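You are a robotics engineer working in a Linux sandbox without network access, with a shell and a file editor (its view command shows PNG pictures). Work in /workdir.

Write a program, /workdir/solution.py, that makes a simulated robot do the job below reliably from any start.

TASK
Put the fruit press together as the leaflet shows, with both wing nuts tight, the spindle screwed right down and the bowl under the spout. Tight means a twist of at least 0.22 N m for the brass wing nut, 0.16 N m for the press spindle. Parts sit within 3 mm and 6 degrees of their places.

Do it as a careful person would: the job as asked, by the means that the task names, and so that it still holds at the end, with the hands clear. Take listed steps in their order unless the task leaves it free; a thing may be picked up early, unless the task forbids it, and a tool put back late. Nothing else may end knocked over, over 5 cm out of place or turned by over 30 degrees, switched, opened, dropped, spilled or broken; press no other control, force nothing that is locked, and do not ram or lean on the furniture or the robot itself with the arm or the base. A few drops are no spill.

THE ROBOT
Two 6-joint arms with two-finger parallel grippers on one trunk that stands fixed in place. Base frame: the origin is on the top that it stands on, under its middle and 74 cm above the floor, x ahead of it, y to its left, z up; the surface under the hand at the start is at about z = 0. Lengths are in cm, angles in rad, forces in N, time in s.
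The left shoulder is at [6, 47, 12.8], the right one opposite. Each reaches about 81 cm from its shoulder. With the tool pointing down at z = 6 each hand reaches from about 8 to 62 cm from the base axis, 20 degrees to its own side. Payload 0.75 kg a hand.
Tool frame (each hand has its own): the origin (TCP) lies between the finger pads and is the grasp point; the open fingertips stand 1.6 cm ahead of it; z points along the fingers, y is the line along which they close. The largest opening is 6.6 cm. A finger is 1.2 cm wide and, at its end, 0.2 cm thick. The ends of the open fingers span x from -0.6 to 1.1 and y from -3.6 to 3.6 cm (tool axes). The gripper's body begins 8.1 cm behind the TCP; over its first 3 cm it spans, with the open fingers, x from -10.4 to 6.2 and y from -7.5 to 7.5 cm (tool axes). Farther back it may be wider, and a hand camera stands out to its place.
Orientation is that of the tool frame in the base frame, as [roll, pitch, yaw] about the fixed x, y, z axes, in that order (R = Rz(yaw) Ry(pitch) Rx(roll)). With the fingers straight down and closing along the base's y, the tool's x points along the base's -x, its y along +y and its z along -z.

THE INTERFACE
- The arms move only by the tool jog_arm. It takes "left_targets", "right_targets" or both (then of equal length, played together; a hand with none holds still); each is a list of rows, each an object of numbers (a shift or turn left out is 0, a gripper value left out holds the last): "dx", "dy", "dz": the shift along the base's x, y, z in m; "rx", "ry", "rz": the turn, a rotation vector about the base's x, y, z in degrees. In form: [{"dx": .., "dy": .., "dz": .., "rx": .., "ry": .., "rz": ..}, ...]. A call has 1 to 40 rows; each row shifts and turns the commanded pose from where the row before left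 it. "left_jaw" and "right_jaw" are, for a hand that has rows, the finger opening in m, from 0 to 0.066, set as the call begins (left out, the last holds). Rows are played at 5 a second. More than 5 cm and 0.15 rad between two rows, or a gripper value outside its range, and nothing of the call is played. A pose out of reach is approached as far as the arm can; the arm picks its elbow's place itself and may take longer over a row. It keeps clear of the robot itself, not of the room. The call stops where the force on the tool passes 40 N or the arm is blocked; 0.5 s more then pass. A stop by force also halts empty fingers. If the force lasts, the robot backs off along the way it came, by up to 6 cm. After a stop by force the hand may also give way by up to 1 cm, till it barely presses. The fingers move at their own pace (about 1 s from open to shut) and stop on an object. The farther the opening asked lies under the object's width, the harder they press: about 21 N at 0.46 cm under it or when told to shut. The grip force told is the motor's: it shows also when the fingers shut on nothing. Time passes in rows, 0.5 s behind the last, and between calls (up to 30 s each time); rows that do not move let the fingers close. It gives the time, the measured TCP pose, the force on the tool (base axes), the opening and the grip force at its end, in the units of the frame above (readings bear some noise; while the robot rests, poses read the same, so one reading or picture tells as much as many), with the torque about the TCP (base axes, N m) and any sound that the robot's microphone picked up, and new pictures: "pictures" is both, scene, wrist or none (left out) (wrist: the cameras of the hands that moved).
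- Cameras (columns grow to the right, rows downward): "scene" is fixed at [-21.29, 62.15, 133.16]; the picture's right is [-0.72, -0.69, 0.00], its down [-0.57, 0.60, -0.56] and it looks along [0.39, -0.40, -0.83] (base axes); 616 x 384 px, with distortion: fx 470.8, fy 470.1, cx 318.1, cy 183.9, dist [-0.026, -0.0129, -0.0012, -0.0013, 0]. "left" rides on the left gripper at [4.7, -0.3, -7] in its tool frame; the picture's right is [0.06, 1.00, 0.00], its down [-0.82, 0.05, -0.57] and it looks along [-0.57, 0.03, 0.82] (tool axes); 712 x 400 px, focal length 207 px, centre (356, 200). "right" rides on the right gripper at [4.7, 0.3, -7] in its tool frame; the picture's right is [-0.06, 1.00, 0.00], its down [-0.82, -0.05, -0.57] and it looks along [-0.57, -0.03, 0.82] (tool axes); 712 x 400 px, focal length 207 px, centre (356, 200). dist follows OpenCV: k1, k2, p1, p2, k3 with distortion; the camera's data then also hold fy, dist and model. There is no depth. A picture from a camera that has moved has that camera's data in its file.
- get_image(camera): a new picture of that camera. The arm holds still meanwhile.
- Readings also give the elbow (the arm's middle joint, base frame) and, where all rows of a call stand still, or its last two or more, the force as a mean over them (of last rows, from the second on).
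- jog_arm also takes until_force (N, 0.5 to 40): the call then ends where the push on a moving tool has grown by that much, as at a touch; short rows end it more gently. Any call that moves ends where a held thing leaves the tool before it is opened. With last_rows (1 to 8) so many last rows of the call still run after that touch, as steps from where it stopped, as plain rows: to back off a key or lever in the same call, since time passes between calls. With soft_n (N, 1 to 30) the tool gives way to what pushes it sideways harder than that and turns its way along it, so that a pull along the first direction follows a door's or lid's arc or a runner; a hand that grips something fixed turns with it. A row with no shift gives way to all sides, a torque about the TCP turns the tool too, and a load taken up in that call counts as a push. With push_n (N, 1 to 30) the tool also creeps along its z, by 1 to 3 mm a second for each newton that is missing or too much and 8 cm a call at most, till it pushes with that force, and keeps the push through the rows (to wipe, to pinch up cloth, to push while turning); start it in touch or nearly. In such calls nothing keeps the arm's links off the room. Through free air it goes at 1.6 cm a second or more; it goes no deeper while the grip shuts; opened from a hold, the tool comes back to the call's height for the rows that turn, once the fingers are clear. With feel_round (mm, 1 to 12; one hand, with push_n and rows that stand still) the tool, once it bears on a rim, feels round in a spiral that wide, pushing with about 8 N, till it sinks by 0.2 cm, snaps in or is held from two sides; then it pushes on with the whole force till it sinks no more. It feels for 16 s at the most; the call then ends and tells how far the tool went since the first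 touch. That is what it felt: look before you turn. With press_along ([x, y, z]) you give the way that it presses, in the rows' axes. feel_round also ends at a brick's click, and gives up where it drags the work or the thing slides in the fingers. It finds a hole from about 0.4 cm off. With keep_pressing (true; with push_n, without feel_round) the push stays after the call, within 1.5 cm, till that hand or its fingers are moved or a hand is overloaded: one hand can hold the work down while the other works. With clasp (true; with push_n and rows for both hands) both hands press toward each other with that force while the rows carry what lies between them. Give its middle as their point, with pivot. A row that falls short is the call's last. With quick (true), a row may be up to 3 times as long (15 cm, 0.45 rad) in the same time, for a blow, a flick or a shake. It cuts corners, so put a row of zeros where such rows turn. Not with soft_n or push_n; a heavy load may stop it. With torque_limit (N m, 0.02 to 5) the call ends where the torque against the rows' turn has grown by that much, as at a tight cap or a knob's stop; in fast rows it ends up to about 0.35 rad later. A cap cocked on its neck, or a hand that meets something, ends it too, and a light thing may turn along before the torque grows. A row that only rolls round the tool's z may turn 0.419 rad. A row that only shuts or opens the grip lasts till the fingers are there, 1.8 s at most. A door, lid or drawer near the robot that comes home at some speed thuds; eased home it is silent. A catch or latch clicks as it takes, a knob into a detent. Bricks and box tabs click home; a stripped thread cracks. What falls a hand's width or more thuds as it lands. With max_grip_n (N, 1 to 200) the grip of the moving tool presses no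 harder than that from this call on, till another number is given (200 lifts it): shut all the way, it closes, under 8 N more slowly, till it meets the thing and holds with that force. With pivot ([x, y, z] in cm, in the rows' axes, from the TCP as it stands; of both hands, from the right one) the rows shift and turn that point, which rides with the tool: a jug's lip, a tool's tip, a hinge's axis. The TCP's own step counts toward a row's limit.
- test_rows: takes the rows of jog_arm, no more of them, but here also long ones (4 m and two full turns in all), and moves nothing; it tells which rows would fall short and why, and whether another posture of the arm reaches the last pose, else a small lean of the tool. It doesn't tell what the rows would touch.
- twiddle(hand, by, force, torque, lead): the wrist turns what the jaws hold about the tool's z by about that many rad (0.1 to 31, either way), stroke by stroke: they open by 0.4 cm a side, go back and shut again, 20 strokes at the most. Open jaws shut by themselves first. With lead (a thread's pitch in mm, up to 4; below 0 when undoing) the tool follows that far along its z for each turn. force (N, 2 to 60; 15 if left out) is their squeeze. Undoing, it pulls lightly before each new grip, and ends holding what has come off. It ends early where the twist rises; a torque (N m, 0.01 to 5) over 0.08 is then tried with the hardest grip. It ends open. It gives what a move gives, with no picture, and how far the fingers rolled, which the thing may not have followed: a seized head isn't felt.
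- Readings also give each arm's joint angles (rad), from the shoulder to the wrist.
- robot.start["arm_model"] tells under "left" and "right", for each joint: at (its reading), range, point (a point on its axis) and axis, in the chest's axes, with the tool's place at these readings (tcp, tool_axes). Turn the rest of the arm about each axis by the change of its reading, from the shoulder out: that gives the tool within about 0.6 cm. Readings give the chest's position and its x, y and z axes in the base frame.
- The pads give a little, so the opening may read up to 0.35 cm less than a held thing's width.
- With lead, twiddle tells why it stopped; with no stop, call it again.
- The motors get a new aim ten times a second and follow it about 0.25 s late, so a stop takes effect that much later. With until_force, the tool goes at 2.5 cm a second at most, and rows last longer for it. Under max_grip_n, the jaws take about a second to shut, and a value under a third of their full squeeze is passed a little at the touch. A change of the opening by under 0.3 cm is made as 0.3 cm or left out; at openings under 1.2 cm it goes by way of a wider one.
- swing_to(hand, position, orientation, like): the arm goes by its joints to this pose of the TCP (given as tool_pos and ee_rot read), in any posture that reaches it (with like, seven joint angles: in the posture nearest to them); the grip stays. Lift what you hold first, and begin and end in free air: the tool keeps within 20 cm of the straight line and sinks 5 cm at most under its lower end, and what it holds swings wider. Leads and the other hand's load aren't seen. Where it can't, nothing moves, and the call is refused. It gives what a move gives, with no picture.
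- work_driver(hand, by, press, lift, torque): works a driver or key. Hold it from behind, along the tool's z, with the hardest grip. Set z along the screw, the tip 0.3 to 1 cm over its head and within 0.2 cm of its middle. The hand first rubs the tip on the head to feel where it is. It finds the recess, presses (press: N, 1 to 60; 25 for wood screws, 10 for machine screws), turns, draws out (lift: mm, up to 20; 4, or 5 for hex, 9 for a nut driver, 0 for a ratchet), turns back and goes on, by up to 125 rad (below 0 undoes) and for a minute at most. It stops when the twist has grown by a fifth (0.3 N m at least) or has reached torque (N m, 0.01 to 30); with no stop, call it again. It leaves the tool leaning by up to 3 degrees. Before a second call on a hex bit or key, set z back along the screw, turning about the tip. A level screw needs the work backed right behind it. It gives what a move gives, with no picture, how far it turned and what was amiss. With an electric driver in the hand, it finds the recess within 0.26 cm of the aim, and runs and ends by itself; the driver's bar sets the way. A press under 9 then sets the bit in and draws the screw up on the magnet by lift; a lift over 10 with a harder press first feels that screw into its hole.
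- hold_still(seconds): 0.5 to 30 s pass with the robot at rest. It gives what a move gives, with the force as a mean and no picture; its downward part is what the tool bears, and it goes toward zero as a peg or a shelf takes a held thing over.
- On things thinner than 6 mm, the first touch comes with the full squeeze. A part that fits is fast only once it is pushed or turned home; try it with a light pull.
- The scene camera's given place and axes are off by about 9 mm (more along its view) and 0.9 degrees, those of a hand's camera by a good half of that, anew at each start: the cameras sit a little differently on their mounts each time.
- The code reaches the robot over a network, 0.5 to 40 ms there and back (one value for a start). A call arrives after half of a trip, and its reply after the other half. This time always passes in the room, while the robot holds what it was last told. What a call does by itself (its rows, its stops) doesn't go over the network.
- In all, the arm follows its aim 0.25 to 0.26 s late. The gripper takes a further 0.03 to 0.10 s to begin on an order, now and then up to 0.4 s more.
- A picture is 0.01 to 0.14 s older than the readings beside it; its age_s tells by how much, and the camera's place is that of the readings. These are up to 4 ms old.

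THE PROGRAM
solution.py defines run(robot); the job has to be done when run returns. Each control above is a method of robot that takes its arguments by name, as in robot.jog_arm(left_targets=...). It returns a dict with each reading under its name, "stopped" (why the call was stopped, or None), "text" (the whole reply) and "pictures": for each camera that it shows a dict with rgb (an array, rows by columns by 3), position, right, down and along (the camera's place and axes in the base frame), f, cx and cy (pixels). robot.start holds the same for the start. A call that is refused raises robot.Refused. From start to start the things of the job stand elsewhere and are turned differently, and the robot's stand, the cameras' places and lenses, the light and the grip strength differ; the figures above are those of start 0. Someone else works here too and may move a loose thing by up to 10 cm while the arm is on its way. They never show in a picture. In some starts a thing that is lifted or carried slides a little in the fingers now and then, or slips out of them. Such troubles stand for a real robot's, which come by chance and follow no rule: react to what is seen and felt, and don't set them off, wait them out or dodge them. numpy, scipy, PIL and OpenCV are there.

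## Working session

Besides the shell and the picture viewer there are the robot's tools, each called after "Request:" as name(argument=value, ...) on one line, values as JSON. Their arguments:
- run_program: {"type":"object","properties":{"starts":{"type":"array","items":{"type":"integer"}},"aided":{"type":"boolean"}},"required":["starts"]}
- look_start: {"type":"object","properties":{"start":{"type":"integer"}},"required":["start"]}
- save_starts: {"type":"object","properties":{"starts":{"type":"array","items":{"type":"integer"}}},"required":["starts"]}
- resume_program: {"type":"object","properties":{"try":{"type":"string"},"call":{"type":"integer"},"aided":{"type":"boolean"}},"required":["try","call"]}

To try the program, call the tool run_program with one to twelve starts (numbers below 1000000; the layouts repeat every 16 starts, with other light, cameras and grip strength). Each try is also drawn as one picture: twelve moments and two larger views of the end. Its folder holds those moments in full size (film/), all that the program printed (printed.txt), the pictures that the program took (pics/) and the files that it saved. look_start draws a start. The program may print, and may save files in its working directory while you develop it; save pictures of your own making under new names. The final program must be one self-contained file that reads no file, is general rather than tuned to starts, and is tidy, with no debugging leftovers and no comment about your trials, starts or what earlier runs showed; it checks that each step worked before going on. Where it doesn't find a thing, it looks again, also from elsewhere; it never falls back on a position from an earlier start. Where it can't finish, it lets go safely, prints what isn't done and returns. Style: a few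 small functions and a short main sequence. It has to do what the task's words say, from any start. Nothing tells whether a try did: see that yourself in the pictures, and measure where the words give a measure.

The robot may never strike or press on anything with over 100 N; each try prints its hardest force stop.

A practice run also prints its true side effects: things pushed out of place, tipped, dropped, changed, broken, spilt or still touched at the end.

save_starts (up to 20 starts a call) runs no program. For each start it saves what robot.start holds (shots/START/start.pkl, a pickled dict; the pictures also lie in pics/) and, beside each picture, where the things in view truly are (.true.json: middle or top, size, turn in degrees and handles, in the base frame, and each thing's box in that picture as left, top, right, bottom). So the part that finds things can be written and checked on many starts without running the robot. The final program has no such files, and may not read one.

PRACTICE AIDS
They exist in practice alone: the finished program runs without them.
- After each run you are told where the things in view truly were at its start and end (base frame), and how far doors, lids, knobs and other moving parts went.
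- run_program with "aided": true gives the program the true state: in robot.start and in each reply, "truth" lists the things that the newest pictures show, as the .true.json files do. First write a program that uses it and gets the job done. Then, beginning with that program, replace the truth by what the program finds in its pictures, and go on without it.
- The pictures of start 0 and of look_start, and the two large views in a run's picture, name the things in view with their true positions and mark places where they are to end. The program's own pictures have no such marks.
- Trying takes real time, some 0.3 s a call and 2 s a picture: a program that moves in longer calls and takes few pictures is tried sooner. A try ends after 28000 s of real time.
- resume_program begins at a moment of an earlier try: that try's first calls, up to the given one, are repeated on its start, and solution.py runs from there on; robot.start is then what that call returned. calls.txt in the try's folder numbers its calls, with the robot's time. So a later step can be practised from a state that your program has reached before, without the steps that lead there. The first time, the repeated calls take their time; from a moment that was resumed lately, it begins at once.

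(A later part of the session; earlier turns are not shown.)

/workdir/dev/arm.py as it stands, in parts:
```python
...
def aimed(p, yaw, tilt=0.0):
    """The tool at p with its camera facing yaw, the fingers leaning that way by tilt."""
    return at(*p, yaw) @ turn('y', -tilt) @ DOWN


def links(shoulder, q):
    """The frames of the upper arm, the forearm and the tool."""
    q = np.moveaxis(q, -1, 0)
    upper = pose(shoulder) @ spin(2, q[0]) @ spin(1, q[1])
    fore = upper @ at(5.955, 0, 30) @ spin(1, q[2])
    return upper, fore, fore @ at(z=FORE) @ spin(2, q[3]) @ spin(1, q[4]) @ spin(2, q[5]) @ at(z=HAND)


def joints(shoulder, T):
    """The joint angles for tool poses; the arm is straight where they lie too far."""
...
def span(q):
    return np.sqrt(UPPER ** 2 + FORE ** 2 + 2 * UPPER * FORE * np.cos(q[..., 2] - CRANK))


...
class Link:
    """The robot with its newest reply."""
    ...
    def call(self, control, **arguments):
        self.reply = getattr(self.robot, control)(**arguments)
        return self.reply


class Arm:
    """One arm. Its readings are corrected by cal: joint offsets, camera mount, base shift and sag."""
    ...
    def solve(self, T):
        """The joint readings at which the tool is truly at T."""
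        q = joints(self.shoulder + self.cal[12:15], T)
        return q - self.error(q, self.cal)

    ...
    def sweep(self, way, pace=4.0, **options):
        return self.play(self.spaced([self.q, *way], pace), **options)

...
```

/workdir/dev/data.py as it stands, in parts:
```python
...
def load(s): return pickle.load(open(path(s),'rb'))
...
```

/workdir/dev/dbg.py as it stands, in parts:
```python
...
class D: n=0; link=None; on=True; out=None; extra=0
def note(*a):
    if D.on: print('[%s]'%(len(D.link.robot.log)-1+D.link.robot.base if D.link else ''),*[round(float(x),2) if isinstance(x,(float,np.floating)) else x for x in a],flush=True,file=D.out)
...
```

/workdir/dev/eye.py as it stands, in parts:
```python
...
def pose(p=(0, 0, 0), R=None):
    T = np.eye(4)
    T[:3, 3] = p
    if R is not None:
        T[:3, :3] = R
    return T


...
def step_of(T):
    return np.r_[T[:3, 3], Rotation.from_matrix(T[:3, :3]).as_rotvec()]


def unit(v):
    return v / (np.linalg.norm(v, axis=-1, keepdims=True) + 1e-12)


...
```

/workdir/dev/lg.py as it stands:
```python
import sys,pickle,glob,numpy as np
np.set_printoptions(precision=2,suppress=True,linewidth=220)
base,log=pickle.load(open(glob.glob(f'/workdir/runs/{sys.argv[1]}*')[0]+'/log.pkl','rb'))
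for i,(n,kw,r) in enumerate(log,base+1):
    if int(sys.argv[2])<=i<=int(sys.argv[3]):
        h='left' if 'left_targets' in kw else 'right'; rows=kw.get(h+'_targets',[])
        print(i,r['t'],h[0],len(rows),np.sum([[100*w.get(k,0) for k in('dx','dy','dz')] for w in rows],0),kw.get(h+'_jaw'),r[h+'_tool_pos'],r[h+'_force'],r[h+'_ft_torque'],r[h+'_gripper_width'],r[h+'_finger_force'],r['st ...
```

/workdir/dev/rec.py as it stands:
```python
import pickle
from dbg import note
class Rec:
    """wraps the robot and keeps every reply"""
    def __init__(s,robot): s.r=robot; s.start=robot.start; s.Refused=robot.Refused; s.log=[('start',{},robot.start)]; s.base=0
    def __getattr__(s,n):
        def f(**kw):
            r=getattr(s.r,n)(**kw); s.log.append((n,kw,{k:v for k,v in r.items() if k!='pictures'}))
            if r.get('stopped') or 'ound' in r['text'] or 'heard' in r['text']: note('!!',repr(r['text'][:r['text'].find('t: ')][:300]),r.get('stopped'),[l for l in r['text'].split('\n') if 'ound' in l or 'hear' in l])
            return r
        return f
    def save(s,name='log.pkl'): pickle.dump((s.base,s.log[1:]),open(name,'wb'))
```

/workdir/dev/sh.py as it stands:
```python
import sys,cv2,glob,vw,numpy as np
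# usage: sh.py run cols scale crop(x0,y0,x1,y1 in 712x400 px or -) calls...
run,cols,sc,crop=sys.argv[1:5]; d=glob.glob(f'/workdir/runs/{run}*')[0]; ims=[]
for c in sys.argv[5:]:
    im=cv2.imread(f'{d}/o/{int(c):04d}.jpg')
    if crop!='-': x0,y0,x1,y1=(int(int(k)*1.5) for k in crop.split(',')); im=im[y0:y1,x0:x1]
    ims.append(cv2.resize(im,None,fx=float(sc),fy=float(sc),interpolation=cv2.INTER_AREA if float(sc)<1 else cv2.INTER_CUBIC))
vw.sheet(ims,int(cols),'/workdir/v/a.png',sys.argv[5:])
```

```bash
cd /workdir/dev; grep "hover\|lower\|PLAN" ../runs/016_start13/printed.txt | cut -c1-100 | sed -n 1,60p; python lg.py 016 504 517 | cut -c1-170
```

```text
[18] PLAN grid 4.01 left 1.4 [-0.14  0.   -0.99] [0.  0.  6.4] True
[34] hover 0.43 0.05 [-0.3  0.4 -0.3  0.1  0.1 -0.2]
[35] lower 0.8 [ 0.6 -1.7  7.7 -0.  -0.1 -0. ] [1.3, -0.1, 1.4]
[36] lower -0.15 [-0.4 -0.1 -1.9 -0.   0.2 -0.1] [0.0, -0.3, 4.3]
[39] PLAN plate 4.16 left 3.14 [ 0.27 -0.07 -0.96] [0. 0. 8.] True
[61] hover 2.31 0.08 [0.7 0.3 0.1 0.2 0.3 0.1]
[66] hover 0.08 0.08 [-0.8  0.1  0.1  0.1 -0.1  0.1]
[67] lower -0.15 [-0.4 -0.2  1.4 -0.2 -0.3 -0.1] [0.0, -2.0, -0.2]
[70] PLAN block 4.32 right 4.6 [ 0.    0.28 -0.96] [ 0.   0.  11.8] True
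[90] hover 0.21 0.14 [-0.8  1.1  1.   0.  -0.4  0.4]
[91] lower -0.15 [-0.   1.1 -0.8  0.1 -0.2  0.1] [0.8, 3.8, 1.2]
[94] PLAN stave 5.66 left 4.4 [ 0.28  0.   -0.96] [ 2.61 -6.29  6.4 ] True
[114] hover 0.67 0.02 [-0.  -0.2  0.1 -0.1  0.2 -0.2]
[119] hover 0.12 0.1 [ 0.7 -0.6 -1.5 -0.   0.1 -0.1]
[125] hover 1.13 0.18 [-1.   1.4 -0.6  0.4  0.1  0.1]
[130] hover 0.19 0.25 [-0.9  2.1 -3.3  0.6  0.1  0. ]
[131] lower 0.8 [-0.1 -0.3  9.5  0.2  0.1  0. ] [3.5, -6.9, 0.9]
[132] lower -0.15 [-0.4  0.3 -0.2 -0.1 -0.   0. ] [4.5, -7.4, 2.2]
[135] PLAN stave 4.22 left 1.2 [-0.   -0.28 -0.96] [ 6.29 -2.61  6.4 ] True
[159] hover 0.64 0.27 [ 1.3 -2.1  3.8 -0.2 -0.4 -0.2]
[165] hover 0.52 0.06 [-0.4  0.2  1.6 -0.2  0.4  0.2]
[170] hover 0.18 0.14 [ 1.1  0.8 -0.7 -0.  -0.1 -0.1]
[176] hover 1.22 0.17 [ 0.5  1.6 -0.8  0.1 -0.4  0.1]
[181] hover 0.18 0.18 [ 1.   1.5 -0.   0.4 -0.3  0.1]
[182] lower 0.8 [ 2.3 -0.  12.3 -0.2 -0.3 -0. ] [0.6, -1.0, 3.9]
[189] hover 0.35 0.05 [-0.  -0.3  1.3  0.1 -0.3 -0. ]
[190] lower 0.8 [-0.3 -0.1  7.9 -0.1  0.1 -0. ] [3.9, -4.7, 1.5]
[191] lower -0.15 [-0.5  0.1 -1.6 -0.  -0.1 -0.2] [4.4, -3.6, 4.0]
[194] PLAN stave 4.04 left 1.2 [-0.   -0.14 -0.99] [-2.61 -6.29  6.4 ] True
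[213] hover 0.4 0.43 [-2.3  3.6 -1.6  0.9  0.8  0.2]
[219] hover 1.07 0.06 [ 0.4  0.4  0.6 -0.  -0.2  0.1]
[224] hover 0.15 0.07 [-0.4  0.6 -0.5  0.3 -0.5 -0.1]
[225] lower 0.8 [-0.5 -0.6  8.4  0.  -0.1 -0.3] [0.0, -1.1, 1.1]
[226] lower -0.15 [ 0.2 -0.5 -1.2 -0.2  0.2  0.1] [0.2, -1.5, 0.7]
[229] PLAN stave 4.06 left 1.2 [-0.   -0.14 -0.99] [6.29 2.61 6.4 ] True
[249] hover 0.72 0.15 [-0.6  1.2 -1.5  0.6  0.1  0.2]
[254] hover 0.16 0.12 [-0.   1.  -2.3  0.3  0.1 -0.2]
[257] hover 1.0 0.05 [ 0.3  0.2 -1.  -0.2  0.1  0.1]
[262] hover 0.11 0.34 [-3.4 -0.3  1.  -0.2 -0.1 -0.5]
[263] lower 0.8 [-0.5 -0.4 12.5 -0.4 -0.4 -0. ] [-0.2, 0.4, 1.5]
[270] hover 0.4 0.09 [ 0.5  0.7  1.2  0.4  0.2 -0.1]
[271] lower 0.8 [-0.3 -1.6  8.6 -0.2  0.4 -0. ] [4.1, -2.5, 3.1]
[272] lower -0.15 [ 0.5 -1.3  3.8 -0.5 -0.5 -0.2] [1.1, -1.7, 1.6]
[276] hover 0.7 0.03 [ 0.1 -0.1  0.8 -0.2 -0.  -0.1]
[277] hover 0.07 0.03 [ 0.2 -0.1  0.7 -0.1  0.1  0.1]
[278] lower 0.8 [ 1.6  1.  10.7  0.2 -0.1  0.1] [0.5, 0.2, 7.4]
[279] lower -0.15 [ 2.8 -2.4  9.9 -0.8 -1.  -0.1] [-0.3, 1.0, 16.8]
[286] hover 0.68 0.1 [-0.9  0.4  0.2 -0.1  0.4  0.1]
[289] hover 0.09 0.04 [ 0.3 -0.2 -0.2 -0.3  0.   0.1]
[290] lower 0.8 [-0.6  0.4 10.9  0.  -0.3  0.2] [1.2, -0.1, 2.3]
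[291] lower -0.15 [ 1.  -0.5  0.2 -0.4 -0.3 -0. ] [1.9, -0.2, 2.2]
[294] PLAN stave 4.11 left 1.2 [ 0.  0. -1.] [2.61 6.29 6.4 ] True
[315] hover 0.35 0.04 [-0.1 -0.3 -0.2  0.1  0.1  0.1]
[321] hover 1.24 0.21 [ 1.5 -1.2 -2.2 -0.3 -0.2 -0.1]
[325] hover 0.3 0.05 [ 0.1 -0.4  0.6  0.2 -0.4 -0.3]
[326] lower 0.8 [-0.6 -1.  10.4 -0.1  0.  -0.1] [1.2, -0.1, 4.2]
[327] lower -0.15 [ 0.6  0.2 -2.3 -0.1 -0.2  0.4] [0.9, 0.4, 1.1]
[330] PLAN stave 4.01 left 1.2 [-0.   -0.14 -0.99] [-6.29  2.61  6.4 ] True
[349] hover 0.58 0.08 [-0.6 -0.4  1.1  0.1 -0.  -0.1]
[352] hover 0.15 0.04 [-0.   0.1 -1.3  0.2  0.  -0.3]
504 863.1 r 1 [0 0 0] None [31.74, 3.85, 21.72] [-0.4, 0.1, -0.8] [-0.02, 0.06, 0.02] 2.98 33.1 None
505 864.4 r 3 [ 0.44  0.22 -0.56] None [31.76, 4.13, 20.83] [-4.7, -7.5, -5.2] [0.04, -0.02, 0.0] 2.98 32.8 None
506 865.5 r 3 [0.01 0.06 0.73] None [31.8, 4.12, 20.83] [-0.7, -3.2, -3.6] [-0.23, 0.0, 0.08] 2.98 32.6 None
507 866.7 r 3 [-0.03  0.07  0.27] None [31.81, 4.11, 20.83] [-0.4, -2.8, -2.1] [-0.23, 0.1, 0.31] 2.98 32.6 None
508 867.8 r 3 [-0.02  0.11  0.39] None [31.84, 4.14, 20.81] [1.8, -1.5, -0.5] [-0.32, 0.14, 0.4] 2.98 32.3 None
509 868.9 r 3 [-0.05  0.08  0.47] None [31.9, 4.14, 20.92] [1.8, -4.2, -1.0] [-0.35, 0.12, 0.42] 2.98 33.0 None
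510 869.7 r 1 [0 0 0] None [31.91, 4.15, 20.94] [0.7, -2.9, -1.0] [-0.39, 0.11, 0.38] 2.98 33.1 None
511 870.9 r 3 [-0.6   0.1  -0.12] None [31.81, 4.1, 20.93] [1.5, -3.6, -1.1] [-0.28, 0.0, 0.46] 2.98 32.8 None
512 872.0 r 3 [-0.12  0.15  0.26] None [31.76, 4.13, 21.28] [0.4, -5.9, -3.7] [-0.42, 0.08, 0.28] 2.98 33.0 None
513 873.2 r 3 [-0.03  0.11 -0.02] None [31.76, 4.13, 21.29] [1.8, -4.3, -0.2] [-0.37, 0.2, 0.47] 2.98 32.6 None
514 874.3 r 3 [-0.14  0.05 -0.38] None [31.75, 4.13, 21.28] [0.9, -5.7, -1.9] [-0.2, 0.15, 0.28] 2.98 32.9 None
515 875.4 r 3 [-0.03  0.34 -0.03] None [31.76, 4.14, 21.31] [-4.7, -16.5, -5.2] [-0.14, 0.02, 0.28] 2.98 32.9 None
516 877.4 r 7 [ 0.37 -0.23 -1.64] None [31.77, 4.11, 20.81] [0.6, -6.9, 6.3] [-0.36, 0.12, 0.26] 2.98 33.0 None
517 879.1 r 6 [0.13 0.1  1.45] None [31.86, 4.24, 21.64] [-6.8, -18.0, -6.7] [-0.22, -0.06, 0.34] 2.98 32.8 None
```

```bash
cd /workdir/dev; cat > j1.py <<'E'
import sys,pickle,glob
from arm import *
np.set_printoptions(precision=2,suppress=True,linewidth=220)
def series(run,start):
    base,log=pickle.load(open(glob.glob(f'/workdir/runs/{run}*')[0]+'/log.pkl','rb'))
    st=pickle.load(open(f'/workdir/shots/{start}/start.pkl','rb'))
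    L=type('L',(),{})(); L.reply=st
    arms={n:Arm(L,n) for n in('left','right')}; out=[]
    last={n:a.q for n,a in arms.items()}
    for i,(n,kw,r) in enumerate(log,base+1):
        L.reply=r; h='left' if 'left_targets' in kw else 'right'; a=arms[h]
        c0=joints(a.shoulder,a.aim); cs=[c0]
        for w in kw[h+'_targets']:
            a.aim=pose(a.aim[:3,3]+[100*w.get(k,0) for k in('dx','dy','dz')],Rotation.from_rotvec([w.get(k,0) for k in('rx','ry','rz')],degrees=True).as_matrix()@a.aim[:3,:3])
            cs.append(joints(a.shoulder,a.aim))
        out.append(dict(i=i,h=h,q=a.q,c=cs[-1],cs=np.array(cs),dq=a.q-last[h],dc=cs[-1]-c0,r=r,kw=kw,w=r[h+'_gripper_width'],ff=r[h+'_finger_force']))
        last[h]=a.q
    return out
if __name__=='__main__':
    S=series('016',13)
    for s in S:
        if int(sys.argv[1])<=s['i']<=int(sys.argv[2]): print(s['i'],s['h'][0],len(s['cs'])-1,'e',np.degrees(s['c']-s['q']),'dq',np.degrees(s['dq']))
E
ls /workdir/shots | tr '\n' ' '; python j1.py 490 517; python j1.py 205 226
```

```text
0 1 10 11 12 13 14 15 2 3 4 5 6 7 8 9 490 l 16 e [-1.02 -1.37  1.48  0.19 -0.51 -1.54] dq [ 56.93 -55.06  38.87   2.54  23.9  -10.24]
491 r 17 e [ 0.33 -0.18 -0.8  -0.23 -0.32  0.6 ] dq [ 50.83  62.81 -27.   -17.16 -16.58 140.07]
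492 r 1 e [ 0.33 -0.22 -0.74 -0.25 -0.36  0.56] dq [-0.01  0.04 -0.07  0.02  0.04  0.04]
493 r 9 e [-0.37 -1.4   0.52 -0.66 -0.86  0.63] dq [-1.58 -0.34  8.1  -0.77 -8.48  1.71]
494 r 1 e [-0.37 -1.36  0.49 -0.66 -0.85  0.63] dq [-0.   -0.03  0.04 -0.   -0.    0.  ]
495 r 3 e [-0.32 -1.37  0.42 -0.71 -0.89  0.48] dq [-0.25 -0.03  0.68 -0.4  -0.65  0.23]
496 r 7 e [-0.14  0.08  0.19 -0.34 -0.67  0.46] dq [-0.99  0.31  3.25 -0.98 -4.22  0.57]
497 r 3 e [-0.12  0.02  0.22 -0.26 -0.67  0.43] dq [-0.02  0.7   0.1   0.54 -0.46  0.03]
498 r 1 e [-0.15 -0.02  0.23 -0.23 -0.61  0.49] dq [ 0.03  0.04 -0.01 -0.03 -0.06 -0.06]
499 r 2 e [-0.15 -0.02  0.23 -0.23 -0.61  0.49] dq [0. 0. 0. 0. 0. 0.]
500 r 9 e [ 0.23 -1.99 -0.89 -0.36 -0.13 -0.03] dq [ 0.25 -1.99 -1.67  0.24  4.3  -1.6 ]
501 r 1 e [ 0.22 -1.96 -0.87 -0.33 -0.14 -0.03] dq [ 0.02 -0.03 -0.02 -0.03  0.01  0.  ]
502 r 40 e [ 0.1  -1.91  1.97  0.26 -2.26 -0.75] dq [  16.6    -4.96  -52.94   30.16   21.36 -161.33]
503 r 14 e [ 0.49 -1.23  0.92  0.12 -1.23 -0.21] dq [  0.45  10.47   8.62  -0.23 -19.43  -3.72]
504 r 1 e [ 0.35 -1.19  0.8   0.4  -1.13 -0.3 ] dq [ 0.14 -0.04  0.12 -0.28 -0.1   0.09]
505 r 3 e [-0.1  -1.87  1.6   0.6  -2.33 -0.38] dq [-0.28  1.29 -0.54  1.19  0.19 -0.51]
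506 r 3 e [ 0.   -2.44  1.41  0.51 -2.65 -0.2 ] dq [-0.12 -0.13  0.29  0.25 -0.27 -0.18]
507 r 3 e [ 0.02 -2.98  2.03  0.7  -3.5  -0.18] dq [-0.02 -0.01  0.02  0.   -0.01 -0.02]
508 r 3 e [ 0.06 -2.95  1.3   0.81 -3.19 -0.08] dq [-0.04 -0.59  1.2   0.13 -1.19 -0.1 ]
509 r 3 e [ 0.12 -2.82  0.45  1.01 -2.67 -0.03] dq [-0.06 -0.13  0.06  0.03 -0.18 -0.05]
510 r 1 e [ 0.13 -2.88  0.59  1.01 -2.75 -0.04] dq [-0.    0.06 -0.14 -0.    0.08  0.01]
511 r 3 e [ 0.65 -3.13  1.22  1.01 -3.08  0.44] dq [ 0.02 -1.48  2.82  0.18 -2.37  0.11]
512 r 3 e [ 0.75 -2.86  0.96  1.07 -3.06  0.21] dq [ 0.08 -0.48  0.27 -0.04 -0.42  0.42]
513 r 3 e [ 1.03 -2.73  0.77  0.47 -3.15  0.31] dq [ 0.09 -0.12  0.18 -0.26 -0.2  -0.1 ]
514 r 3 e [ 1.11 -2.5   1.    0.63 -3.15  0.24] dq [ 0.15 -0.23  0.41 -0.41 -0.41  0.07]
515 r 3 e [ 1.13 -1.5  -0.56  1.13 -2.37  0.35] dq [-0.02  0.08 -0.2   0.04  0.14 -0.11]
516 r 7 e [ 0.75 -1.11  0.7   1.11 -2.9  -0.05] dq [-0.27 -0.25  1.47  0.79 -1.1  -0.66]
517 r 6 e [ 0.79 -1.59  0.49  0.82 -3.03  0.73] dq [-0.03  0.92 -3.18 -0.02  2.25  0.3 ]
205 l 1 e [-0.45 -1.15 -0.58  0.01 -0.79 -0.8 ] dq [ 0.    0.   -0.05  0.    0.04  0.  ]
206 l 40 e [ 0.25  0.16 -0.13  0.07 -0.67 -0.39] dq [-55.68  16.68 -43.34   8.04  26.2  -63.57]
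207 l 6 e [ 0.28 -0.02  0.31  0.04 -0.93 -0.45] dq [ 0.04  2.15  1.09  0.01 -3.23 -0.25]
208 l 1 e [ 0.28 -0.01  0.26  0.04 -0.89 -0.45] dq [ 0.   -0.    0.04  0.   -0.04 -0.  ]
209 l 3 e [ 0.22 -0.12 -0.66 -0.12 -0.81 -0.05] dq [ 0.94  1.55 -2.33 -1.04  2.34  0.38]
210 l 3 e [ 0.2  -0.34 -0.03 -0.18 -1.31 -0.12] dq [ 0.02  0.22 -0.87 -0.    0.65  0.06]
211 l 3 e [ 0.17 -0.4   0.53 -0.24 -1.14 -0.16] dq [ 0.03  0.06 -0.06 -0.05 -0.45  0.04]
212 l 3 e [ 0.18 -0.33  0.27 -0.1  -0.76 -0.67] dq [-0.01 -0.08  0.43 -0.25  0.13  0.07]
213 l 3 e [ 0.17 -0.38  0.23  0.11 -1.49 -0.5 ] dq [ 0.01  0.05  0.04  0.01  0.87 -0.41]
214 l 1 e [ 0.17 -0.41  0.29  0.11 -1.52 -0.5 ] dq [ 0.01  0.04 -0.06 -0.    0.03  0.01]
215 l 6 e [-0.32 -1.6   0.27  0.23 -1.08 -0.58] dq [-0.62 -0.8   4.54  1.19 -5.12 -1.68]
216 l 3 e [-0.33 -1.96  0.33  0.43 -1.32 -0.56] dq [ 0.01 -0.26 -0.05 -0.05  0.68 -0.02]
217 l 3 e [-0.36 -2.04  0.35  0.45 -1.54 -0.6 ] dq [ 0.03 -0.25 -0.02  0.17 -0.21  0.04]
218 l 3 e [-0.38 -2.02  0.44  0.39 -1.39 -0.57] dq [-0.03 -0.02 -0.1   0.13 -0.24 -0.02]
219 l 3 e [-0.36 -1.91  0.36  0.1  -1.26 -0.54] dq [-0.02 -0.1   0.09  0.04  0.22 -0.03]
220 l 1 e [-0.35 -1.93  0.42  0.1  -1.31 -0.53] dq [-0.01  0.01 -0.06  0.    0.05 -0.01]
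221 l 3 e [-0.31 -0.55 -0.4   0.04 -1.05  0.13] dq [-0.03 -0.08 -0.5  -0.08 -0.02  1.34]
222 l 3 e [-0.31 -0.55  0.27  0.22 -1.41 -0.05] dq [-0.01  0.55 -0.79  0.03  0.69  0.4 ]
223 l 3 e [-0.28 -0.39  0.46 -0.06 -1.11  0.02] dq [-0.03  0.09  0.26  0.09 -0.27 -0.07]
224 l 3 e [-0.24 -0.38  0.35 -0.12 -1.15  0.04] dq [-0.04  0.09  0.24  0.01  0.24 -0.02]
225 l 6 e [ 0.32 -0.4   0.55 -0.24 -1.31  0.  ] dq [ 0.15  0.05  1.54 -0.42 -1.77  0.17]
226 l 7 e [ 0.18 -0.4   0.65  0.02 -1.29 -0.49] dq [ 0.28  0.07  1.67 -0.37 -1.8  -0.27]
```

```bash
cd /workdir/dev; cat > j2.py <<'E'
from j1 import *
S=series('016',13)
sh={'left':np.array([6,47,12.8]),'right':np.array([6,-47,12.8])}
def jac(h,q):
    T=links(sh[h],q)[2]; J=np.zeros((6,6))
    for k in range(6):
        T2=links(sh[h],q+1e-5*np.eye(6)[k])[2]; J[:3,k]=(T2-T)[:3,3]/1e-5/100; J[3:,k]=step_of(T2@inv(T))[3:]/1e-5
    return J
for s in S:
    r=s['r'];h=s['h']; s['tau']=jac(h,s['q']).T@np.r_[r[h+'_force'],r[h+'_ft_torque']]; s['e']=np.degrees(s['c']-s['q']); s['span']=span(s['q']); s['cspan']=span(s['c'])
if __name__=='__main__':
  for a,b in((500,517),(207,226),(313,327)):
    for s in S:
        if a<=s['i']<=b: print(s['i'],s['h'][0],'%.1f %.1f'%(s['span'],s['cspan']),'e',s['e'],'tau',s['tau'])
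E
python j2.py
```

```text
500 r 47.3 47.6 e [ 0.23 -1.99 -0.89 -0.36 -0.13 -0.03] tau [-0.17  2.4   1.22  0.32 -0.47  0.08]
501 r 47.3 47.6 e [ 0.22 -1.96 -0.87 -0.33 -0.14 -0.03] tau [ 0.05  2.02  0.82  0.37 -0.57  0.04]
502 r 59.2 59.0 e [ 0.1  -1.91  1.97  0.26 -2.26 -0.75] tau [ 0.5   2.98  3.03 -0.03  1.72 -0.01]
503 r 58.1 57.9 e [ 0.49 -1.23  0.92  0.12 -1.23 -0.21] tau [-0.29  0.65  0.3  -0.1  -0.02  0.06]
504 r 58.1 57.9 e [ 0.35 -1.19  0.8   0.4  -1.13 -0.3 ] tau [0.25 0.49 0.34 0.09 0.12 0.  ]
505 r 58.1 57.9 e [-0.1  -1.87  1.6   0.6  -2.33 -0.38] tau [ 0.47  2.22  2.93 -0.1   1.94 -0.01]
506 r 58.1 57.9 e [ 0.   -2.44  1.41  0.51 -2.65 -0.2 ] tau [-0.39  2.    1.86 -0.43  1.01 -0.07]
507 r 58.1 57.8 e [ 0.02 -2.98  2.03  0.7  -3.5  -0.18] tau [-0.21  1.24  1.33 -0.25  0.92 -0.25]
508 r 57.9 57.7 e [ 0.06 -2.95  1.3   0.81 -3.19 -0.08] tau [-0.91  0.6   0.57 -0.44  0.51 -0.31]
509 r 57.9 57.8 e [ 0.12 -2.82  0.45  1.01 -2.67 -0.03] tau [-1.59  0.72  1.07 -0.74  0.99 -0.34]
510 r 57.9 57.8 e [ 0.13 -2.88  0.59  1.01 -2.75 -0.04] tau [-0.73  0.79  1.03 -0.47  0.92 -0.3 ]
511 r 57.5 57.3 e [ 0.65 -3.13  1.22  1.01 -3.08  0.44] tau [-1.24  0.68  0.95 -0.71  0.82 -0.42]
512 r 57.4 57.3 e [ 0.75 -2.86  0.96  1.07 -3.06  0.21] tau [-1.44  2.1   2.4  -0.87  1.59 -0.22]
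513 r 57.4 57.3 e [ 1.03 -2.73  0.77  0.47 -3.15  0.31] tau [-1.56  0.3   0.87 -0.66  1.02 -0.35]
514 r 57.3 57.2 e [ 1.11 -2.5   1.    0.63 -3.15  0.24] tau [-1.65  0.96  1.55 -0.69  1.23 -0.2 ]
515 r 57.4 57.5 e [ 1.13 -1.5  -0.56  1.13 -2.37  0.35] tau [-1.57  1.69  4.28 -0.96  3.62 -0.25]
516 r 57.1 57.0 e [ 0.75 -1.11  0.7   1.11 -2.9  -0.05] tau [-1.82 -3.67 -1.11 -0.53  1.04 -0.19]
517 r 57.6 57.6 e [ 0.79 -1.59  0.49  0.82 -3.03  0.73] tau [-0.83  2.32  5.06 -0.91  4.22 -0.33]
207 l 55.9 55.9 e [ 0.28 -0.02  0.31  0.04 -0.93 -0.45] tau [-0.02 -0.53 -0.51  0.08 -0.17  0.03]
208 l 55.9 55.9 e [ 0.28 -0.01  0.26  0.04 -0.89 -0.45] tau [-0.29 -0.42 -0.49 -0.08 -0.21  0.01]
209 l 56.4 56.5 e [ 0.22 -0.12 -0.66 -0.12 -0.81 -0.05] tau [-0.11  0.95  1.94 -0.09  1.35 -0.05]
210 l 56.5 56.6 e [ 0.2  -0.34 -0.03 -0.18 -1.31 -0.12] tau [-0.08  1.14  1.88 -0.08  1.21 -0.04]
211 l 56.6 56.5 e [ 0.17 -0.4   0.53 -0.24 -1.14 -0.16] tau [-0.18 -0.29 -0.22 -0.05 -0.02 -0.02]
212 l 56.5 56.4 e [ 0.18 -0.33  0.27 -0.1  -0.76 -0.67] tau [ 0.08 -0.92 -0.95  0.11 -0.42  0.02]
213 l 56.5 56.4 e [ 0.17 -0.38  0.23  0.11 -1.49 -0.5 ] tau [-0.    0.86  1.67 -0.04  1.16  0.05]
214 l 56.5 56.4 e [ 0.17 -0.41  0.29  0.11 -1.52 -0.5 ] tau [-0.09  0.97  1.63 -0.1   1.04  0.06]
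215 l 55.6 55.5 e [-0.32 -1.6   0.27  0.23 -1.08 -0.58] tau [ 0.26 -0.24 -1.71  0.18 -1.45  0.04]
216 l 55.6 55.5 e [-0.33 -1.96  0.33  0.43 -1.32 -0.56] tau [-0.36  0.94 -0.08 -0.14 -0.6   0.05]
217 l 55.6 55.5 e [-0.36 -2.04  0.35  0.45 -1.54 -0.6 ] tau [-0.15  0.33 -0.03 -0.05 -0.19  0.05]
218 l 55.6 55.5 e [-0.38 -2.02  0.44  0.39 -1.39 -0.57] tau [ 0.05  0.35 -0.57  0.02 -0.68  0.02]
219 l 55.6 55.5 e [-0.36 -1.91  0.36  0.1  -1.26 -0.54] tau [ 0.47  0.16 -0.44  0.16 -0.48 -0.  ]
220 l 55.6 55.5 e [-0.35 -1.93  0.42  0.1  -1.31 -0.53] tau [ 0.1   0.41 -0.15  0.03 -0.36 -0.02]
221 l 55.7 55.8 e [-0.31 -0.55 -0.4   0.04 -1.05  0.13] tau [ 0.61  0.67  1.63  0.16  1.21 -0.05]
222 l 55.9 55.8 e [-0.31 -0.55  0.27  0.22 -1.41 -0.05] tau [ 0.09  0.71  1.83 -0.03  1.33 -0.02]
223 l 55.8 55.7 e [-0.28 -0.39  0.46 -0.06 -1.11  0.02] tau [ 0.57 -0.5  -0.57  0.19 -0.24 -0.02]
224 l 55.8 55.7 e [-0.24 -0.38  0.35 -0.12 -1.15  0.04] tau [-0.62  0.14  0.58 -0.3   0.45 -0.08]
225 l 55.4 55.3 e [ 0.32 -0.4   0.55 -0.24 -1.31  0.  ] tau [-0.2  -0.52 -0.51 -0.05 -0.18 -0.03]
226 l 55.1 54.9 e [ 0.18 -0.4   0.65  0.02 -1.29 -0.49] tau [-0.3  -0.29 -0.46 -0.05 -0.24  0.07]
313 l 49.9 49.7 e [-0.54 -0.56  0.68  0.12 -1.82 -0.76] tau [ 0.3  -0.09  0.51  0.12  0.47  0.05]
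314 l 50.6 50.6 e [-0.59 -0.25 -0.02  0.14 -1.15 -0.81] tau [0.16 0.77 1.67 0.07 0.87 0.04]
315 l 50.6 50.6 e [-0.57 -0.32  0.06  0.17 -1.18 -0.64] tau [-0.07  0.37  1.46 -0.03  0.91  0.06]
316 l 50.6 50.6 e [-0.55 -0.3   0.04  0.14 -1.14 -0.62] tau [0.18 0.93 1.54 0.07 0.7  0.04]
317 l 49.8 49.6 e [ 0.01 -0.24  0.73  0.23 -1.4  -0.18] tau [-0.04 -0.43 -0.49 -0.04 -0.13 -0.01]
318 l 49.8 49.6 e [-0.02 -0.23  0.61  0.24 -1.41 -0.34] tau [-0.17 -0.22 -0.09 -0.12  0.08 -0.06]
319 l 49.8 49.6 e [-0.02 -0.24  0.58  0.02 -1.52 -0.34] tau [-0.1   0.46  0.36 -0.09  0.09 -0.03]
320 l 49.8 49.6 e [-0.04 -0.39  0.63  0.04 -1.65 -0.24] tau [-0.15  0.25  0.78 -0.09  0.51 -0.02]
321 l 49.8 49.6 e [-0.06 -0.35  0.61  0.15 -1.24 -0.37] tau [-0.12 -0.45 -0.49 -0.05 -0.13 -0.03]
322 l 49.8 49.6 e [-0.09 -0.41  0.67  0.22 -1.35 -0.41] tau [-0.26  0.05 -0.2  -0.15 -0.13 -0.07]
323 l 49.8 49.6 e [-0.76 -0.44  0.51  0.35 -0.95 -0.44] tau [ 0.01 -0.64 -0.93 -0.06 -0.44 -0.02]
324 l 49.9 50.0 e [-0.57 -0.39 -0.45 -0.05 -0.91 -0.4 ] tau [0.12 0.82 1.45 0.02 0.75 0.02]
325 l 50.0 50.1 e [-0.47 -0.38 -0.36 -0.18 -1.06 -0.41] tau [ 0.18  0.23  1.14  0.06  0.79 -0.03]
326 l 49.6 49.3 e [-0.09 -0.19  0.85 -0.13 -1.46 -1.02] tau [ 0.38 -1.71 -1.3   0.17 -0.02  0.02]
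327 l 49.0 48.8 e [-0.11 -0.05  0.47 -0.02 -1.   -0.65] tau [ 0.45 -0.46 -0.36  0.23 -0.02 -0.02]
```

```bash
cd /workdir/dev; cp exp.py exp_full.py; cat > exp.py <<'E'
from job import *
from rec import Rec
import traceback
def run(robot):
    robot=Rec(robot); L=Link(robot); D.link=L; D.out=open('notes.txt','w')
    a=Arm(L,'left'); r=Arm(L,'right'); r.sweep([r.solve(aimed((24,-49,30),0))])
    a.sweep([a.solve(aimed((36,3,17),-55,5))])
    u=unit(np.array([30,-44,0.]))
    def go(rows,tag):
        L.call('jog_arm',left_targets=rows)
        for w in rows:
            a.aim=pose(a.aim[:3,3]+[100*w.get(k,0) for k in('dx','dy','dz')],Rotation.from_rotvec([w.get(k,0) for k in('rx','ry','rz')],degrees=True).as_matrix()@a.aim[:3,:3])
        note(tag,np.degrees(a.q),np.degrees(joints(a.shoulder,a.aim)-a.q),L.reply['left_force'])
    st=lambda d:dict(dx=u[0]*d/1000,dy=u[1]*d/1000)
    for k in range(14): go([st(.3),{},{}],'tiny')
    for k in range(8): go([st(.3),{'rz':2},{'rz':-2},{},{}],'tiny+roll')
    for k in range(8): go([st(.01),{},{}],'nil')
    for k in range(6): go([{'rz':2},{'rz':-2},{},{}],'roll')
    for k in range(4): go([{}]*10,'wait')
    for k in range(8): go([st(-1),{},{}],'back1')
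    robot.save()
E
```

```text
(no output)
```

Request:
run_program(starts=[13])

```text
start 13: the program ran to its end; ended at 68 s after 50 calls; force stops 0; side effects: none; picture: runs/017_start13/film.png
truly, at the start (base frame, cm): press stave middle [42.1, 40.6, 4.6], turned -119.0 degrees; press stave middle [40.1, 37.1, 4.6], turned -119.0 degrees; press stave middle [38.1, 33.6, 4.6], turned -119.0 degrees; press stave middle [36.2, 30.1, 4.6], turned -119.0 degrees; press stave middle [47.8, 37.4, 4.6], turned -119.0 degrees; press stave middle [45.9, 33.9, 4.6], turned -119.0 degrees; press stave middle [43.9, 30.4, 4.6], turned -119.0 degrees; press stave middle [41.9, 26.9, 4.6], turned -119.0 degrees; press hoop middle [47.6, 56.7, 0.9], turned 171.0 degrees; drain grid middle [25.0, 58.7, 0.8], turned 137.0 degrees; pressing plate middle [54.5, 10.4, 1.9], turned 13.0 degrees; packing block middle [10.8, -23.3, 1.2], turned 42.0 degrees; cross beam middle [39.7, -24.5, 1.1], turned -87.0 degrees; cider bowl middle [7.6, -8.6, 1.7], turned -169.0 degrees; brass wing nut middle [17.8, -27.7, 1.1], turned -72.0 degrees; brass wing nut middle [21.0, -51.7, 1.1], turned -162.0 degrees
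truly, at the end (base frame, cm): press stave middle [42.1, 40.6, 4.6], turned -119.0 degrees; press stave middle [40.1, 37.1, 4.6], turned -119.0 degrees; press stave middle [38.1, 33.6, 4.6], turned -119.0 degrees; press stave middle [36.2, 30.1, 4.6], turned -119.0 degrees; press stave middle [47.8, 37.4, 4.6], turned -119.0 degrees; press stave middle [45.9, 33.9, 4.6], turned -119.0 degrees; press stave middle [43.9, 30.4, 4.6], turned -119.0 degrees; press stave middle [41.9, 26.9, 4.6], turned -119.0 degrees; press hoop middle [47.6, 56.7, 0.9], turned 171.0 degrees; drain grid middle [25.0, 58.7, 0.8], turned 137.0 degrees; pressing plate middle [54.5, 10.4, 1.9], turned 13.0 degrees; packing block middle [10.8, -23.3, 1.2], turned 42.0 degrees; cross beam middle [39.7, -24.5, 1.1], turned -87.0 degrees; cider bowl middle [7.6, -8.6, 1.7], turned -169.0 degrees; brass wing nut middle [17.8, -27.7, 1.1], turned -72.0 degrees; brass wing nut middle [21.0, -51.7, 1.1], turned -162.0 degrees
```

```bash
cd /workdir; cat runs/017*/notes.txt
```

```text
[3] tiny [-55.97  34.21  51.59   0.39  89.8   -0.87] [-0.11 -0.64  0.29 -0.13 -1.37  0.3 ] [-3.4, 6.3, -1.0]
[4] tiny [-55.98  34.23  51.52   0.39  89.83  -0.88] [-0.1  -0.58  0.2  -0.13 -1.34  0.31] [-4.0, 5.9, -1.8]
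[5] tiny [-55.98  34.3   51.39   0.39  89.9   -0.88] [-0.1  -0.56  0.19 -0.13 -1.35  0.31] [-3.4, 4.7, -1.3]
[6] tiny [-56.    34.52  50.9    0.39  90.17  -0.9 ] [-0.08 -0.69  0.53 -0.13 -1.56  0.34] [-2.3, 3.8, -0.5]
[7] tiny [-56.01  34.6   50.76   0.38  90.29  -0.79] [-0.07 -0.68  0.52 -0.12 -1.61  0.22] [-3.0, 4.8, -0.5]
[8] tiny [-56.02  34.65  50.67   0.38  90.33  -0.8 ] [-0.06 -0.64  0.46 -0.12 -1.59  0.24] [-2.9, 5.0, -1.4]
[9] tiny [-56.02  34.67  50.63   0.37  90.35  -0.69] [-0.06 -0.58  0.35 -0.11 -1.54  0.12] [-4.4, 5.9, -1.5]
[10] tiny [-55.97  35.13  49.76   0.37  90.76  -0.64] [-0.1  -0.95  1.06 -0.11 -1.89  0.07] [-3.5, 5.4, -2.3]
[11] tiny [-55.97  35.17  49.67   0.37  90.81  -0.64] [-0.11 -0.9   1.01 -0.11 -1.88  0.07] [-3.4, 5.3, -2.4]
[12] tiny [-55.98  35.21  49.7    0.37  90.74  -0.65] [-0.09 -0.85  0.82 -0.11 -1.74  0.09] [-3.7, 5.0, -2.6]
[13] tiny [-56.01  35.16  49.83   0.36  90.61  -0.57] [-0.07 -0.71  0.54 -0.11 -1.54 -0.  ] [-3.2, 5.3, -1.8]
[14] tiny [-56.02  35.21  49.74   0.37  90.64  -0.58] [-0.05 -0.67  0.47 -0.11 -1.51  0.01] [-3.4, 5.3, -1.8]
[15] tiny [-56.02  35.25  49.67   0.37  90.67  -0.57] [-0.06 -0.63  0.39 -0.11 -1.48  0.01] [-2.6, 4.5, -1.1]
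[16] tiny [-56.02  35.19  49.77   0.37  90.51  -0.58] [-0.05 -0.48  0.14 -0.11 -1.25  0.01] [-1.5, 2.0, 0.3]
[17] tiny+roll [-55.98  35.3   49.6    0.33  90.64  -0.88] [-0.09 -0.5   0.15 -0.07 -1.31  0.32] [-3.2, 3.9, -1.0]
[18] tiny+roll [-55.98  35.36  49.56   0.45  90.62  -0.87] [-0.1  -0.47  0.03 -0.19 -1.23  0.31] [-3.2, 4.5, -0.9]
[19] tiny+roll [-55.98  35.34  49.58   0.26  90.56  -0.65] [-0.1  -0.35 -0.14  0.   -1.1   0.09] [-4.2, 4.8, -1.3]
[20] tiny+roll [-56.03  35.49  49.24   0.36  90.69  -0.53] [-0.05 -0.41  0.04 -0.1  -1.16 -0.04] [-3.5, 5.8, -1.5]
[21] tiny+roll [-56.02  35.56  49.07   0.44  90.79  -0.74] [-0.05 -0.4   0.05 -0.18 -1.19  0.18] [-2.9, 5.2, -0.9]
[22] tiny+roll [-56.    35.53  49.13   0.44  90.76  -0.72] [-0.08 -0.28 -0.17 -0.18 -1.1   0.16] [-3.7, 5.9, -1.7]
[23] tiny+roll [-56.01  35.53  49.11   0.24  90.72  -0.39] [-0.07 -0.19 -0.31  0.02 -0.99 -0.17] [-2.8, 3.9, -1.4]
[24] tiny+roll [-56.    36.02  48.41   0.32  90.99  -0.66] [-0.08 -0.58  0.23 -0.06 -1.19  0.11] [-3.2, 5.3, -1.7]
[25] nil [-55.99  36.06  48.31   0.32  91.04  -0.66] [-0.08 -0.62  0.32 -0.06 -1.24  0.1 ] [-4.1, 5.4, -2.0]
[26] nil [-56.01  35.98  48.44   0.37  90.88  -0.62] [-0.06 -0.54  0.19 -0.11 -1.08  0.06] [-3.7, 4.6, -2.4]
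[27] nil [-56.02  36.01  48.39   0.37  90.9   -0.63] [-0.06 -0.56  0.23 -0.11 -1.1   0.07] [-2.5, 4.1, -1.3]
[28] nil [-56.01  36.06  48.29   0.37  90.96  -0.62] [-0.06 -0.61  0.33 -0.11 -1.15  0.07] [-2.7, 4.5, -1.9]
[29] nil [-56.02  36.08  48.25   0.37  90.98  -0.63] [-0.05 -0.63  0.37 -0.11 -1.17  0.07] [-3.3, 3.6, -1.2]
[30] nil [-56.01  36.1   48.24   0.37  90.97  -0.62] [-0.06 -0.64  0.37 -0.11 -1.16  0.06] [-0.9, 2.7, -0.9]
[31] nil [-56.03  36.06  48.33   0.37  90.92  -0.64] [-0.04 -0.6   0.28 -0.12 -1.11  0.08] [-1.6, 2.8, -1.2]
[32] nil [-56.03  36.06  48.33   0.37  90.92  -0.64] [-0.04 -0.6   0.27 -0.12 -1.1   0.08] [-1.4, 2.3, -0.3]
[33] roll [-56.    36.06  48.5    0.34  90.45  -0.89] [-0.08 -0.6   0.09 -0.08 -0.64  0.33] [2.0, -3.0, 0.4]
[34] roll [-56.    36.16  48.33   0.46  90.82  -1.01] [-0.07 -0.69  0.27 -0.2  -1.01  0.45] [-1.4, 2.0, -0.6]
[35] roll [-56.04  36.11  48.48   0.26  90.55  -0.65] [-0.04 -0.65  0.12 -0.   -0.73  0.09] [1.6, -2.1, 2.0]
[36] roll [-56.    36.06  48.45   0.27  90.79  -0.78] [-0.08 -0.6   0.14 -0.01 -0.97  0.22] [0.8, -2.2, 1.8]
[37] roll [-56.04  36.12  48.36   0.38  90.55  -0.66] [-0.03 -0.65  0.24 -0.12 -0.73  0.1 ] [2.3, -2.9, 0.8]
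[38] roll [-56.01  36.08  48.46   0.42  91.06  -0.5 ] [-0.06 -0.61  0.14 -0.16 -1.25 -0.05] [-1.2, 2.2, -0.2]
[39] wait [-56.01  36.12  48.38   0.42  91.09  -0.5 ] [-0.07 -0.66  0.22 -0.16 -1.28 -0.06] [-1.9, 1.1, -0.3]
[40] wait [-56.01  36.14  48.36   0.42  91.09  -0.51] [-0.06 -0.68  0.24 -0.16 -1.28 -0.05] [-1.9, 1.5, -0.6]
[41] wait [-56.    36.16  48.33   0.42  91.1   -0.5 ] [-0.07 -0.7   0.27 -0.16 -1.29 -0.06] [-1.2, 1.0, -0.3]
[42] wait [-56.01  36.12  48.42   0.42  91.    -0.51] [-0.06 -0.66  0.18 -0.16 -1.18 -0.05] [-0.7, 0.6, -0.6]
[43] back1 [-56.01  36.18  48.31   0.42  91.1   -0.5 ] [-0.06 -1.02  0.82 -0.16 -1.51 -0.06] [1.3, -0.7, 0.0]
[44] back1 [-56.01  36.1   48.7    0.42  90.79  -0.51] [-0.06 -1.25  0.96 -0.16 -1.43 -0.05] [2.5, -3.7, 2.1]
[45] back1 [-56.01  36.22  48.76   0.42  90.72  -0.51] [-0.07 -1.67  1.41 -0.16 -1.57 -0.06] [2.8, -3.6, 1.1]
[46] back1 [-56.05  36.2   49.35   0.42  90.55  -0.55] [-0.03 -1.94  1.33 -0.16 -1.62 -0.02] [3.6, -5.9, 1.4]
[47] back1 [-56.05  36.14  50.06   0.47  90.19  -0.55] [-0.03 -2.18  1.13 -0.21 -1.47 -0.01] [4.6, -6.8, 0.6]
[48] back1 [-56.    35.94  50.38   0.4   90.08  -0.39] [-0.08 -2.26  1.31 -0.14 -1.57 -0.18] [4.4, -6.8, 2.6]
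[49] back1 [-55.99  35.38  51.36   0.4   89.77  -0.38] [-0.09 -1.98  0.82 -0.14 -1.47 -0.19] [3.7, -5.9, 0.5]
[50] back1 [-56.    35.03  52.     0.4   89.36  -0.39] [-0.08 -1.92  0.67 -0.14 -1.26 -0.18] [4.9, -6.0, 1.4]
```

```bash
cd /workdir/dev; grep -n "spot\|grasp\|!!\|width" ../runs/015_start13/printed.txt | cut -c1-250 | head; python lg.py 015 21 30 | cut -c1-190; grep "spot\|at grasp" ../runs/016_start13/printed.txt | awk 'NR%3!=1' | cut -c1-80 | head -24
```

```text
4:[20] spot grid 0.57 [ 1.9 -1.2 -2.3  0.1  0.  -0. ]
5:[22] spot grid 0.56 [-0.1 -0.7 -2.1  0.1  0.1 -0. ]
6:[29] at grasp 0.1 [-0.2 -1.   0.5  0.1 -0.   0.2]
7:[31] width 2.3
22:left_gripper_width: 3.2
[22] spot grid 0.57 [-0.4 -0.7 -2.   0.1  0.1  0.1]
[27] at grasp 0.14 [-0.4 -1.2  0.7 -0.3 -0.1  0. ]
[43] spot plate 0.66 [ 0.2 -0.4 -3.1  0.1 -0.3 -0.2]
[50] at grasp 0.07 [ 0.1  0.7 -0.8  0.   0.2  0.1]
[75] spot block 0.72 [-0.2 -0.4 -2.8 -1.  -0.9 -0.1]
[80] at grasp 0.08 [ 0.6 -0.6 -0.6  0.2  0.2 -0.4]
[99] spot stave 0.65 [-3.5 -9.  -1.9 -7.7  3.  -2. ]
[104] at grasp 0.04 [-0.1 -0.3 -0.  -0.4  0.4  0.1]
[139] spot stave 0.57 [-2.9  0.7  0.3  1.1  1.6  0.4]
[147] at grasp 0.06 [ 0.2 -0.  -2.  -0.3  0.2 -0.1]
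[198] spot stave 0.62 [ 0.4 -0.1 -0.7  0.3  0.3  0.2]
[201] at grasp 0.04 [-0.4 -0.1 -0.2 -0.1 -0.2 -0.2]
[233] spot stave 0.61 [-2.8  1.1  0.2  2.2  1.8  0.2]
[237] at grasp 0.06 [ 0.1 -0.6  0.2  0.2  0.  -0.2]
[298] spot stave 0.47 [ 3.6 -0.1 -1.2 -0.3 -0.7  0.6]
[306] at grasp 0.22 [-1.9  0.2 -2.4  0.2  0.5  0. ]
[334] spot stave 0.61 [-2.2  0.8  0.   0.8  1.1  0.5]
[337] at grasp 0.03 [-0.2  0.2  0.2  0.1  0.  -0. ]
[378] spot stave 0.58 [-6.2  1.8  1.   1.8  3.7 -1.5]
[385] at grasp 0.07 [ 0.   0.2 -1.9  0.5 -0.1 -0.1]
[421] spot stave 0.61 [-5.3  3.5 -0.2  2.1  3.6 -1.3]
[428] at grasp 0.08 [ 0.   0.3 -2.7 -0.1  0.2  0.3]
[464] spot hoop 0.56 [-0.2  0.6 -1.5  0.1  0.3  0.2]
[467] at grasp 0.05 [-0.5 -0.1 -0.3  0.  -0.  -0.1]Traceback (most recent call last):
  File "/workdir/dev/lg.py", line 3, in <module>
    base,log=pickle.load(open(glob.glob(f'/workdir/runs/{sys.argv[1]}*')[0]+'/log.pkl','rb'))
                         ~~~~^^^^^^^^^^^^^^^^^^^^^^^^^^^^^^^^^^^^^^^^^^^^^^^^^^^^^^^^^^^^^^^
FileNotFoundError: [Errno 2] No such file or directory: '/workdir/runs/015_start13/log.pkl'
```

```bash
cd /workdir/dev; python lg.py 016 21 31 | cut -c1-190; python lg.py 016 494 501 | cut -c1-190; python sh.py 016 2 0.9 180,60,530,330 22 31
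```

```text
21 68.0 l 10 [ 0.94 -0.37 -5.28] 0.032 [25.05, 59.23, 4.59] [-0.4, 0.6, 1.5] [-0.05, 0.04, -0.01] 3.2 0.0 None
22 68.8 l 1 [0 0 0] None [25.04, 59.21, 4.58] [0.2, 0.1, 1.5] [-0.02, 0.03, 0.02] 3.2 0.1 None
23 70.0 l 3 [-0.05 -0.23 -0.29] None [24.93, 59.02, 4.25] [1.2, 1.9, 0.3] [0.0, 0.05, -0.07] 3.2 0.2 None
24 71.9 l 7 [ 0.24 -0.22 -2.13] None [25.21, 58.59, 2.15] [-0.8, 0.3, 2.2] [-0.01, 0.05, -0.09] 3.2 0.1 None
25 73.0 l 3 [-0.07  0.36 -0.44] None [25.24, 58.65, 1.78] [-0.2, -1.3, 8.2] [-0.1, 0.17, 0.01] 3.21 0.4 None
26 74.2 l 3 [ 0.04  0.13 -0.08] None [25.24, 58.66, 1.77] [-3.4, -4.2, 16.6] [-0.1, 0.18, 0.11] 3.22 0.6 None
27 75.3 l 3 [ 0.04  0.12 -0.07] None [25.24, 58.66, 1.77] [-3.4, -6.2, 18.6] [-0.08, 0.26, -0.07] 3.22 0.5 None
28 76.4 l 1 [0 0 0] 0.0 [25.19, 58.69, 1.76] [-4.7, -5.7, 23.1] [-0.05, 0.21, -0.05] 1.27 33.4 None
29 77.4 l 2 [0 0 0] None [25.19, 58.69, 1.76] [-3.6, -6.6, 21.9] [-0.07, 0.23, -0.06] 1.27 33.1 None
30 79.3 l 7 [0.68 0.5  2.63] None [25.52, 59.15, 3.39] [0.2, -0.4, -3.2] [0.04, -0.05, -0.01] 1.27 33.4 None
31 80.0 l 1 [0 0 0] None [25.53, 59.17, 3.4] [0.5, -0.4, -2.5] [0.01, -0.04, -0.01] 1.27 33.5 None
494 839.9 r 1 [0 0 0] None [39.96, -23.64, 5.08] [3.5, 3.2, -0.9] [-0.02, 0.05, 0.02] 4.78 0.1 None
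495 841.1 r 3 [ 0.12 -0.28 -0.23] None [40.05, -23.97, 4.82] [3.2, 3.8, -1.0] [-0.02, 0.07, 0.02] 4.78 0.0 None
496 843.0 r 7 [-0.04 -0.98 -2.72] None [40.29, -25.03, 3.05] [0.3, 1.0, 1.3] [-0.03, 0.05, 0.02] 4.78 0.1 None
497 844.2 r 3 [-0.2   0.1  -0.61] None [40.13, -24.95, 2.42] [0.5, -0.3, 1.2] [-0.04, 0.03, 0.03] 4.78 0.1 None
498 845.3 r 1 [0 0 0] 0.0 [40.14, -24.93, 2.39] [1.1, 2.5, 4.9] [-0.06, 0.07, -0.2] 2.98 33.4 None
499 846.2 r 2 [0 0 0] None [40.14, -24.93, 2.39] [1.1, 2.7, 5.5] [-0.05, 0.12, -0.13] 2.98 33.6 None
500 848.6 r 9 [0.2  0.7  4.34] None [39.93, -24.89, 4.86] [0.1, -0.3, -6.2] [0.05, -0.07, -0.05] 2.98 33.3 None
501 849.3 r 1 [0 0 0] None [39.94, -24.88, 4.89] [0.4, 0.5, -5.4] [0.1, -0.03, -0.03] 2.98 32.4 None
```

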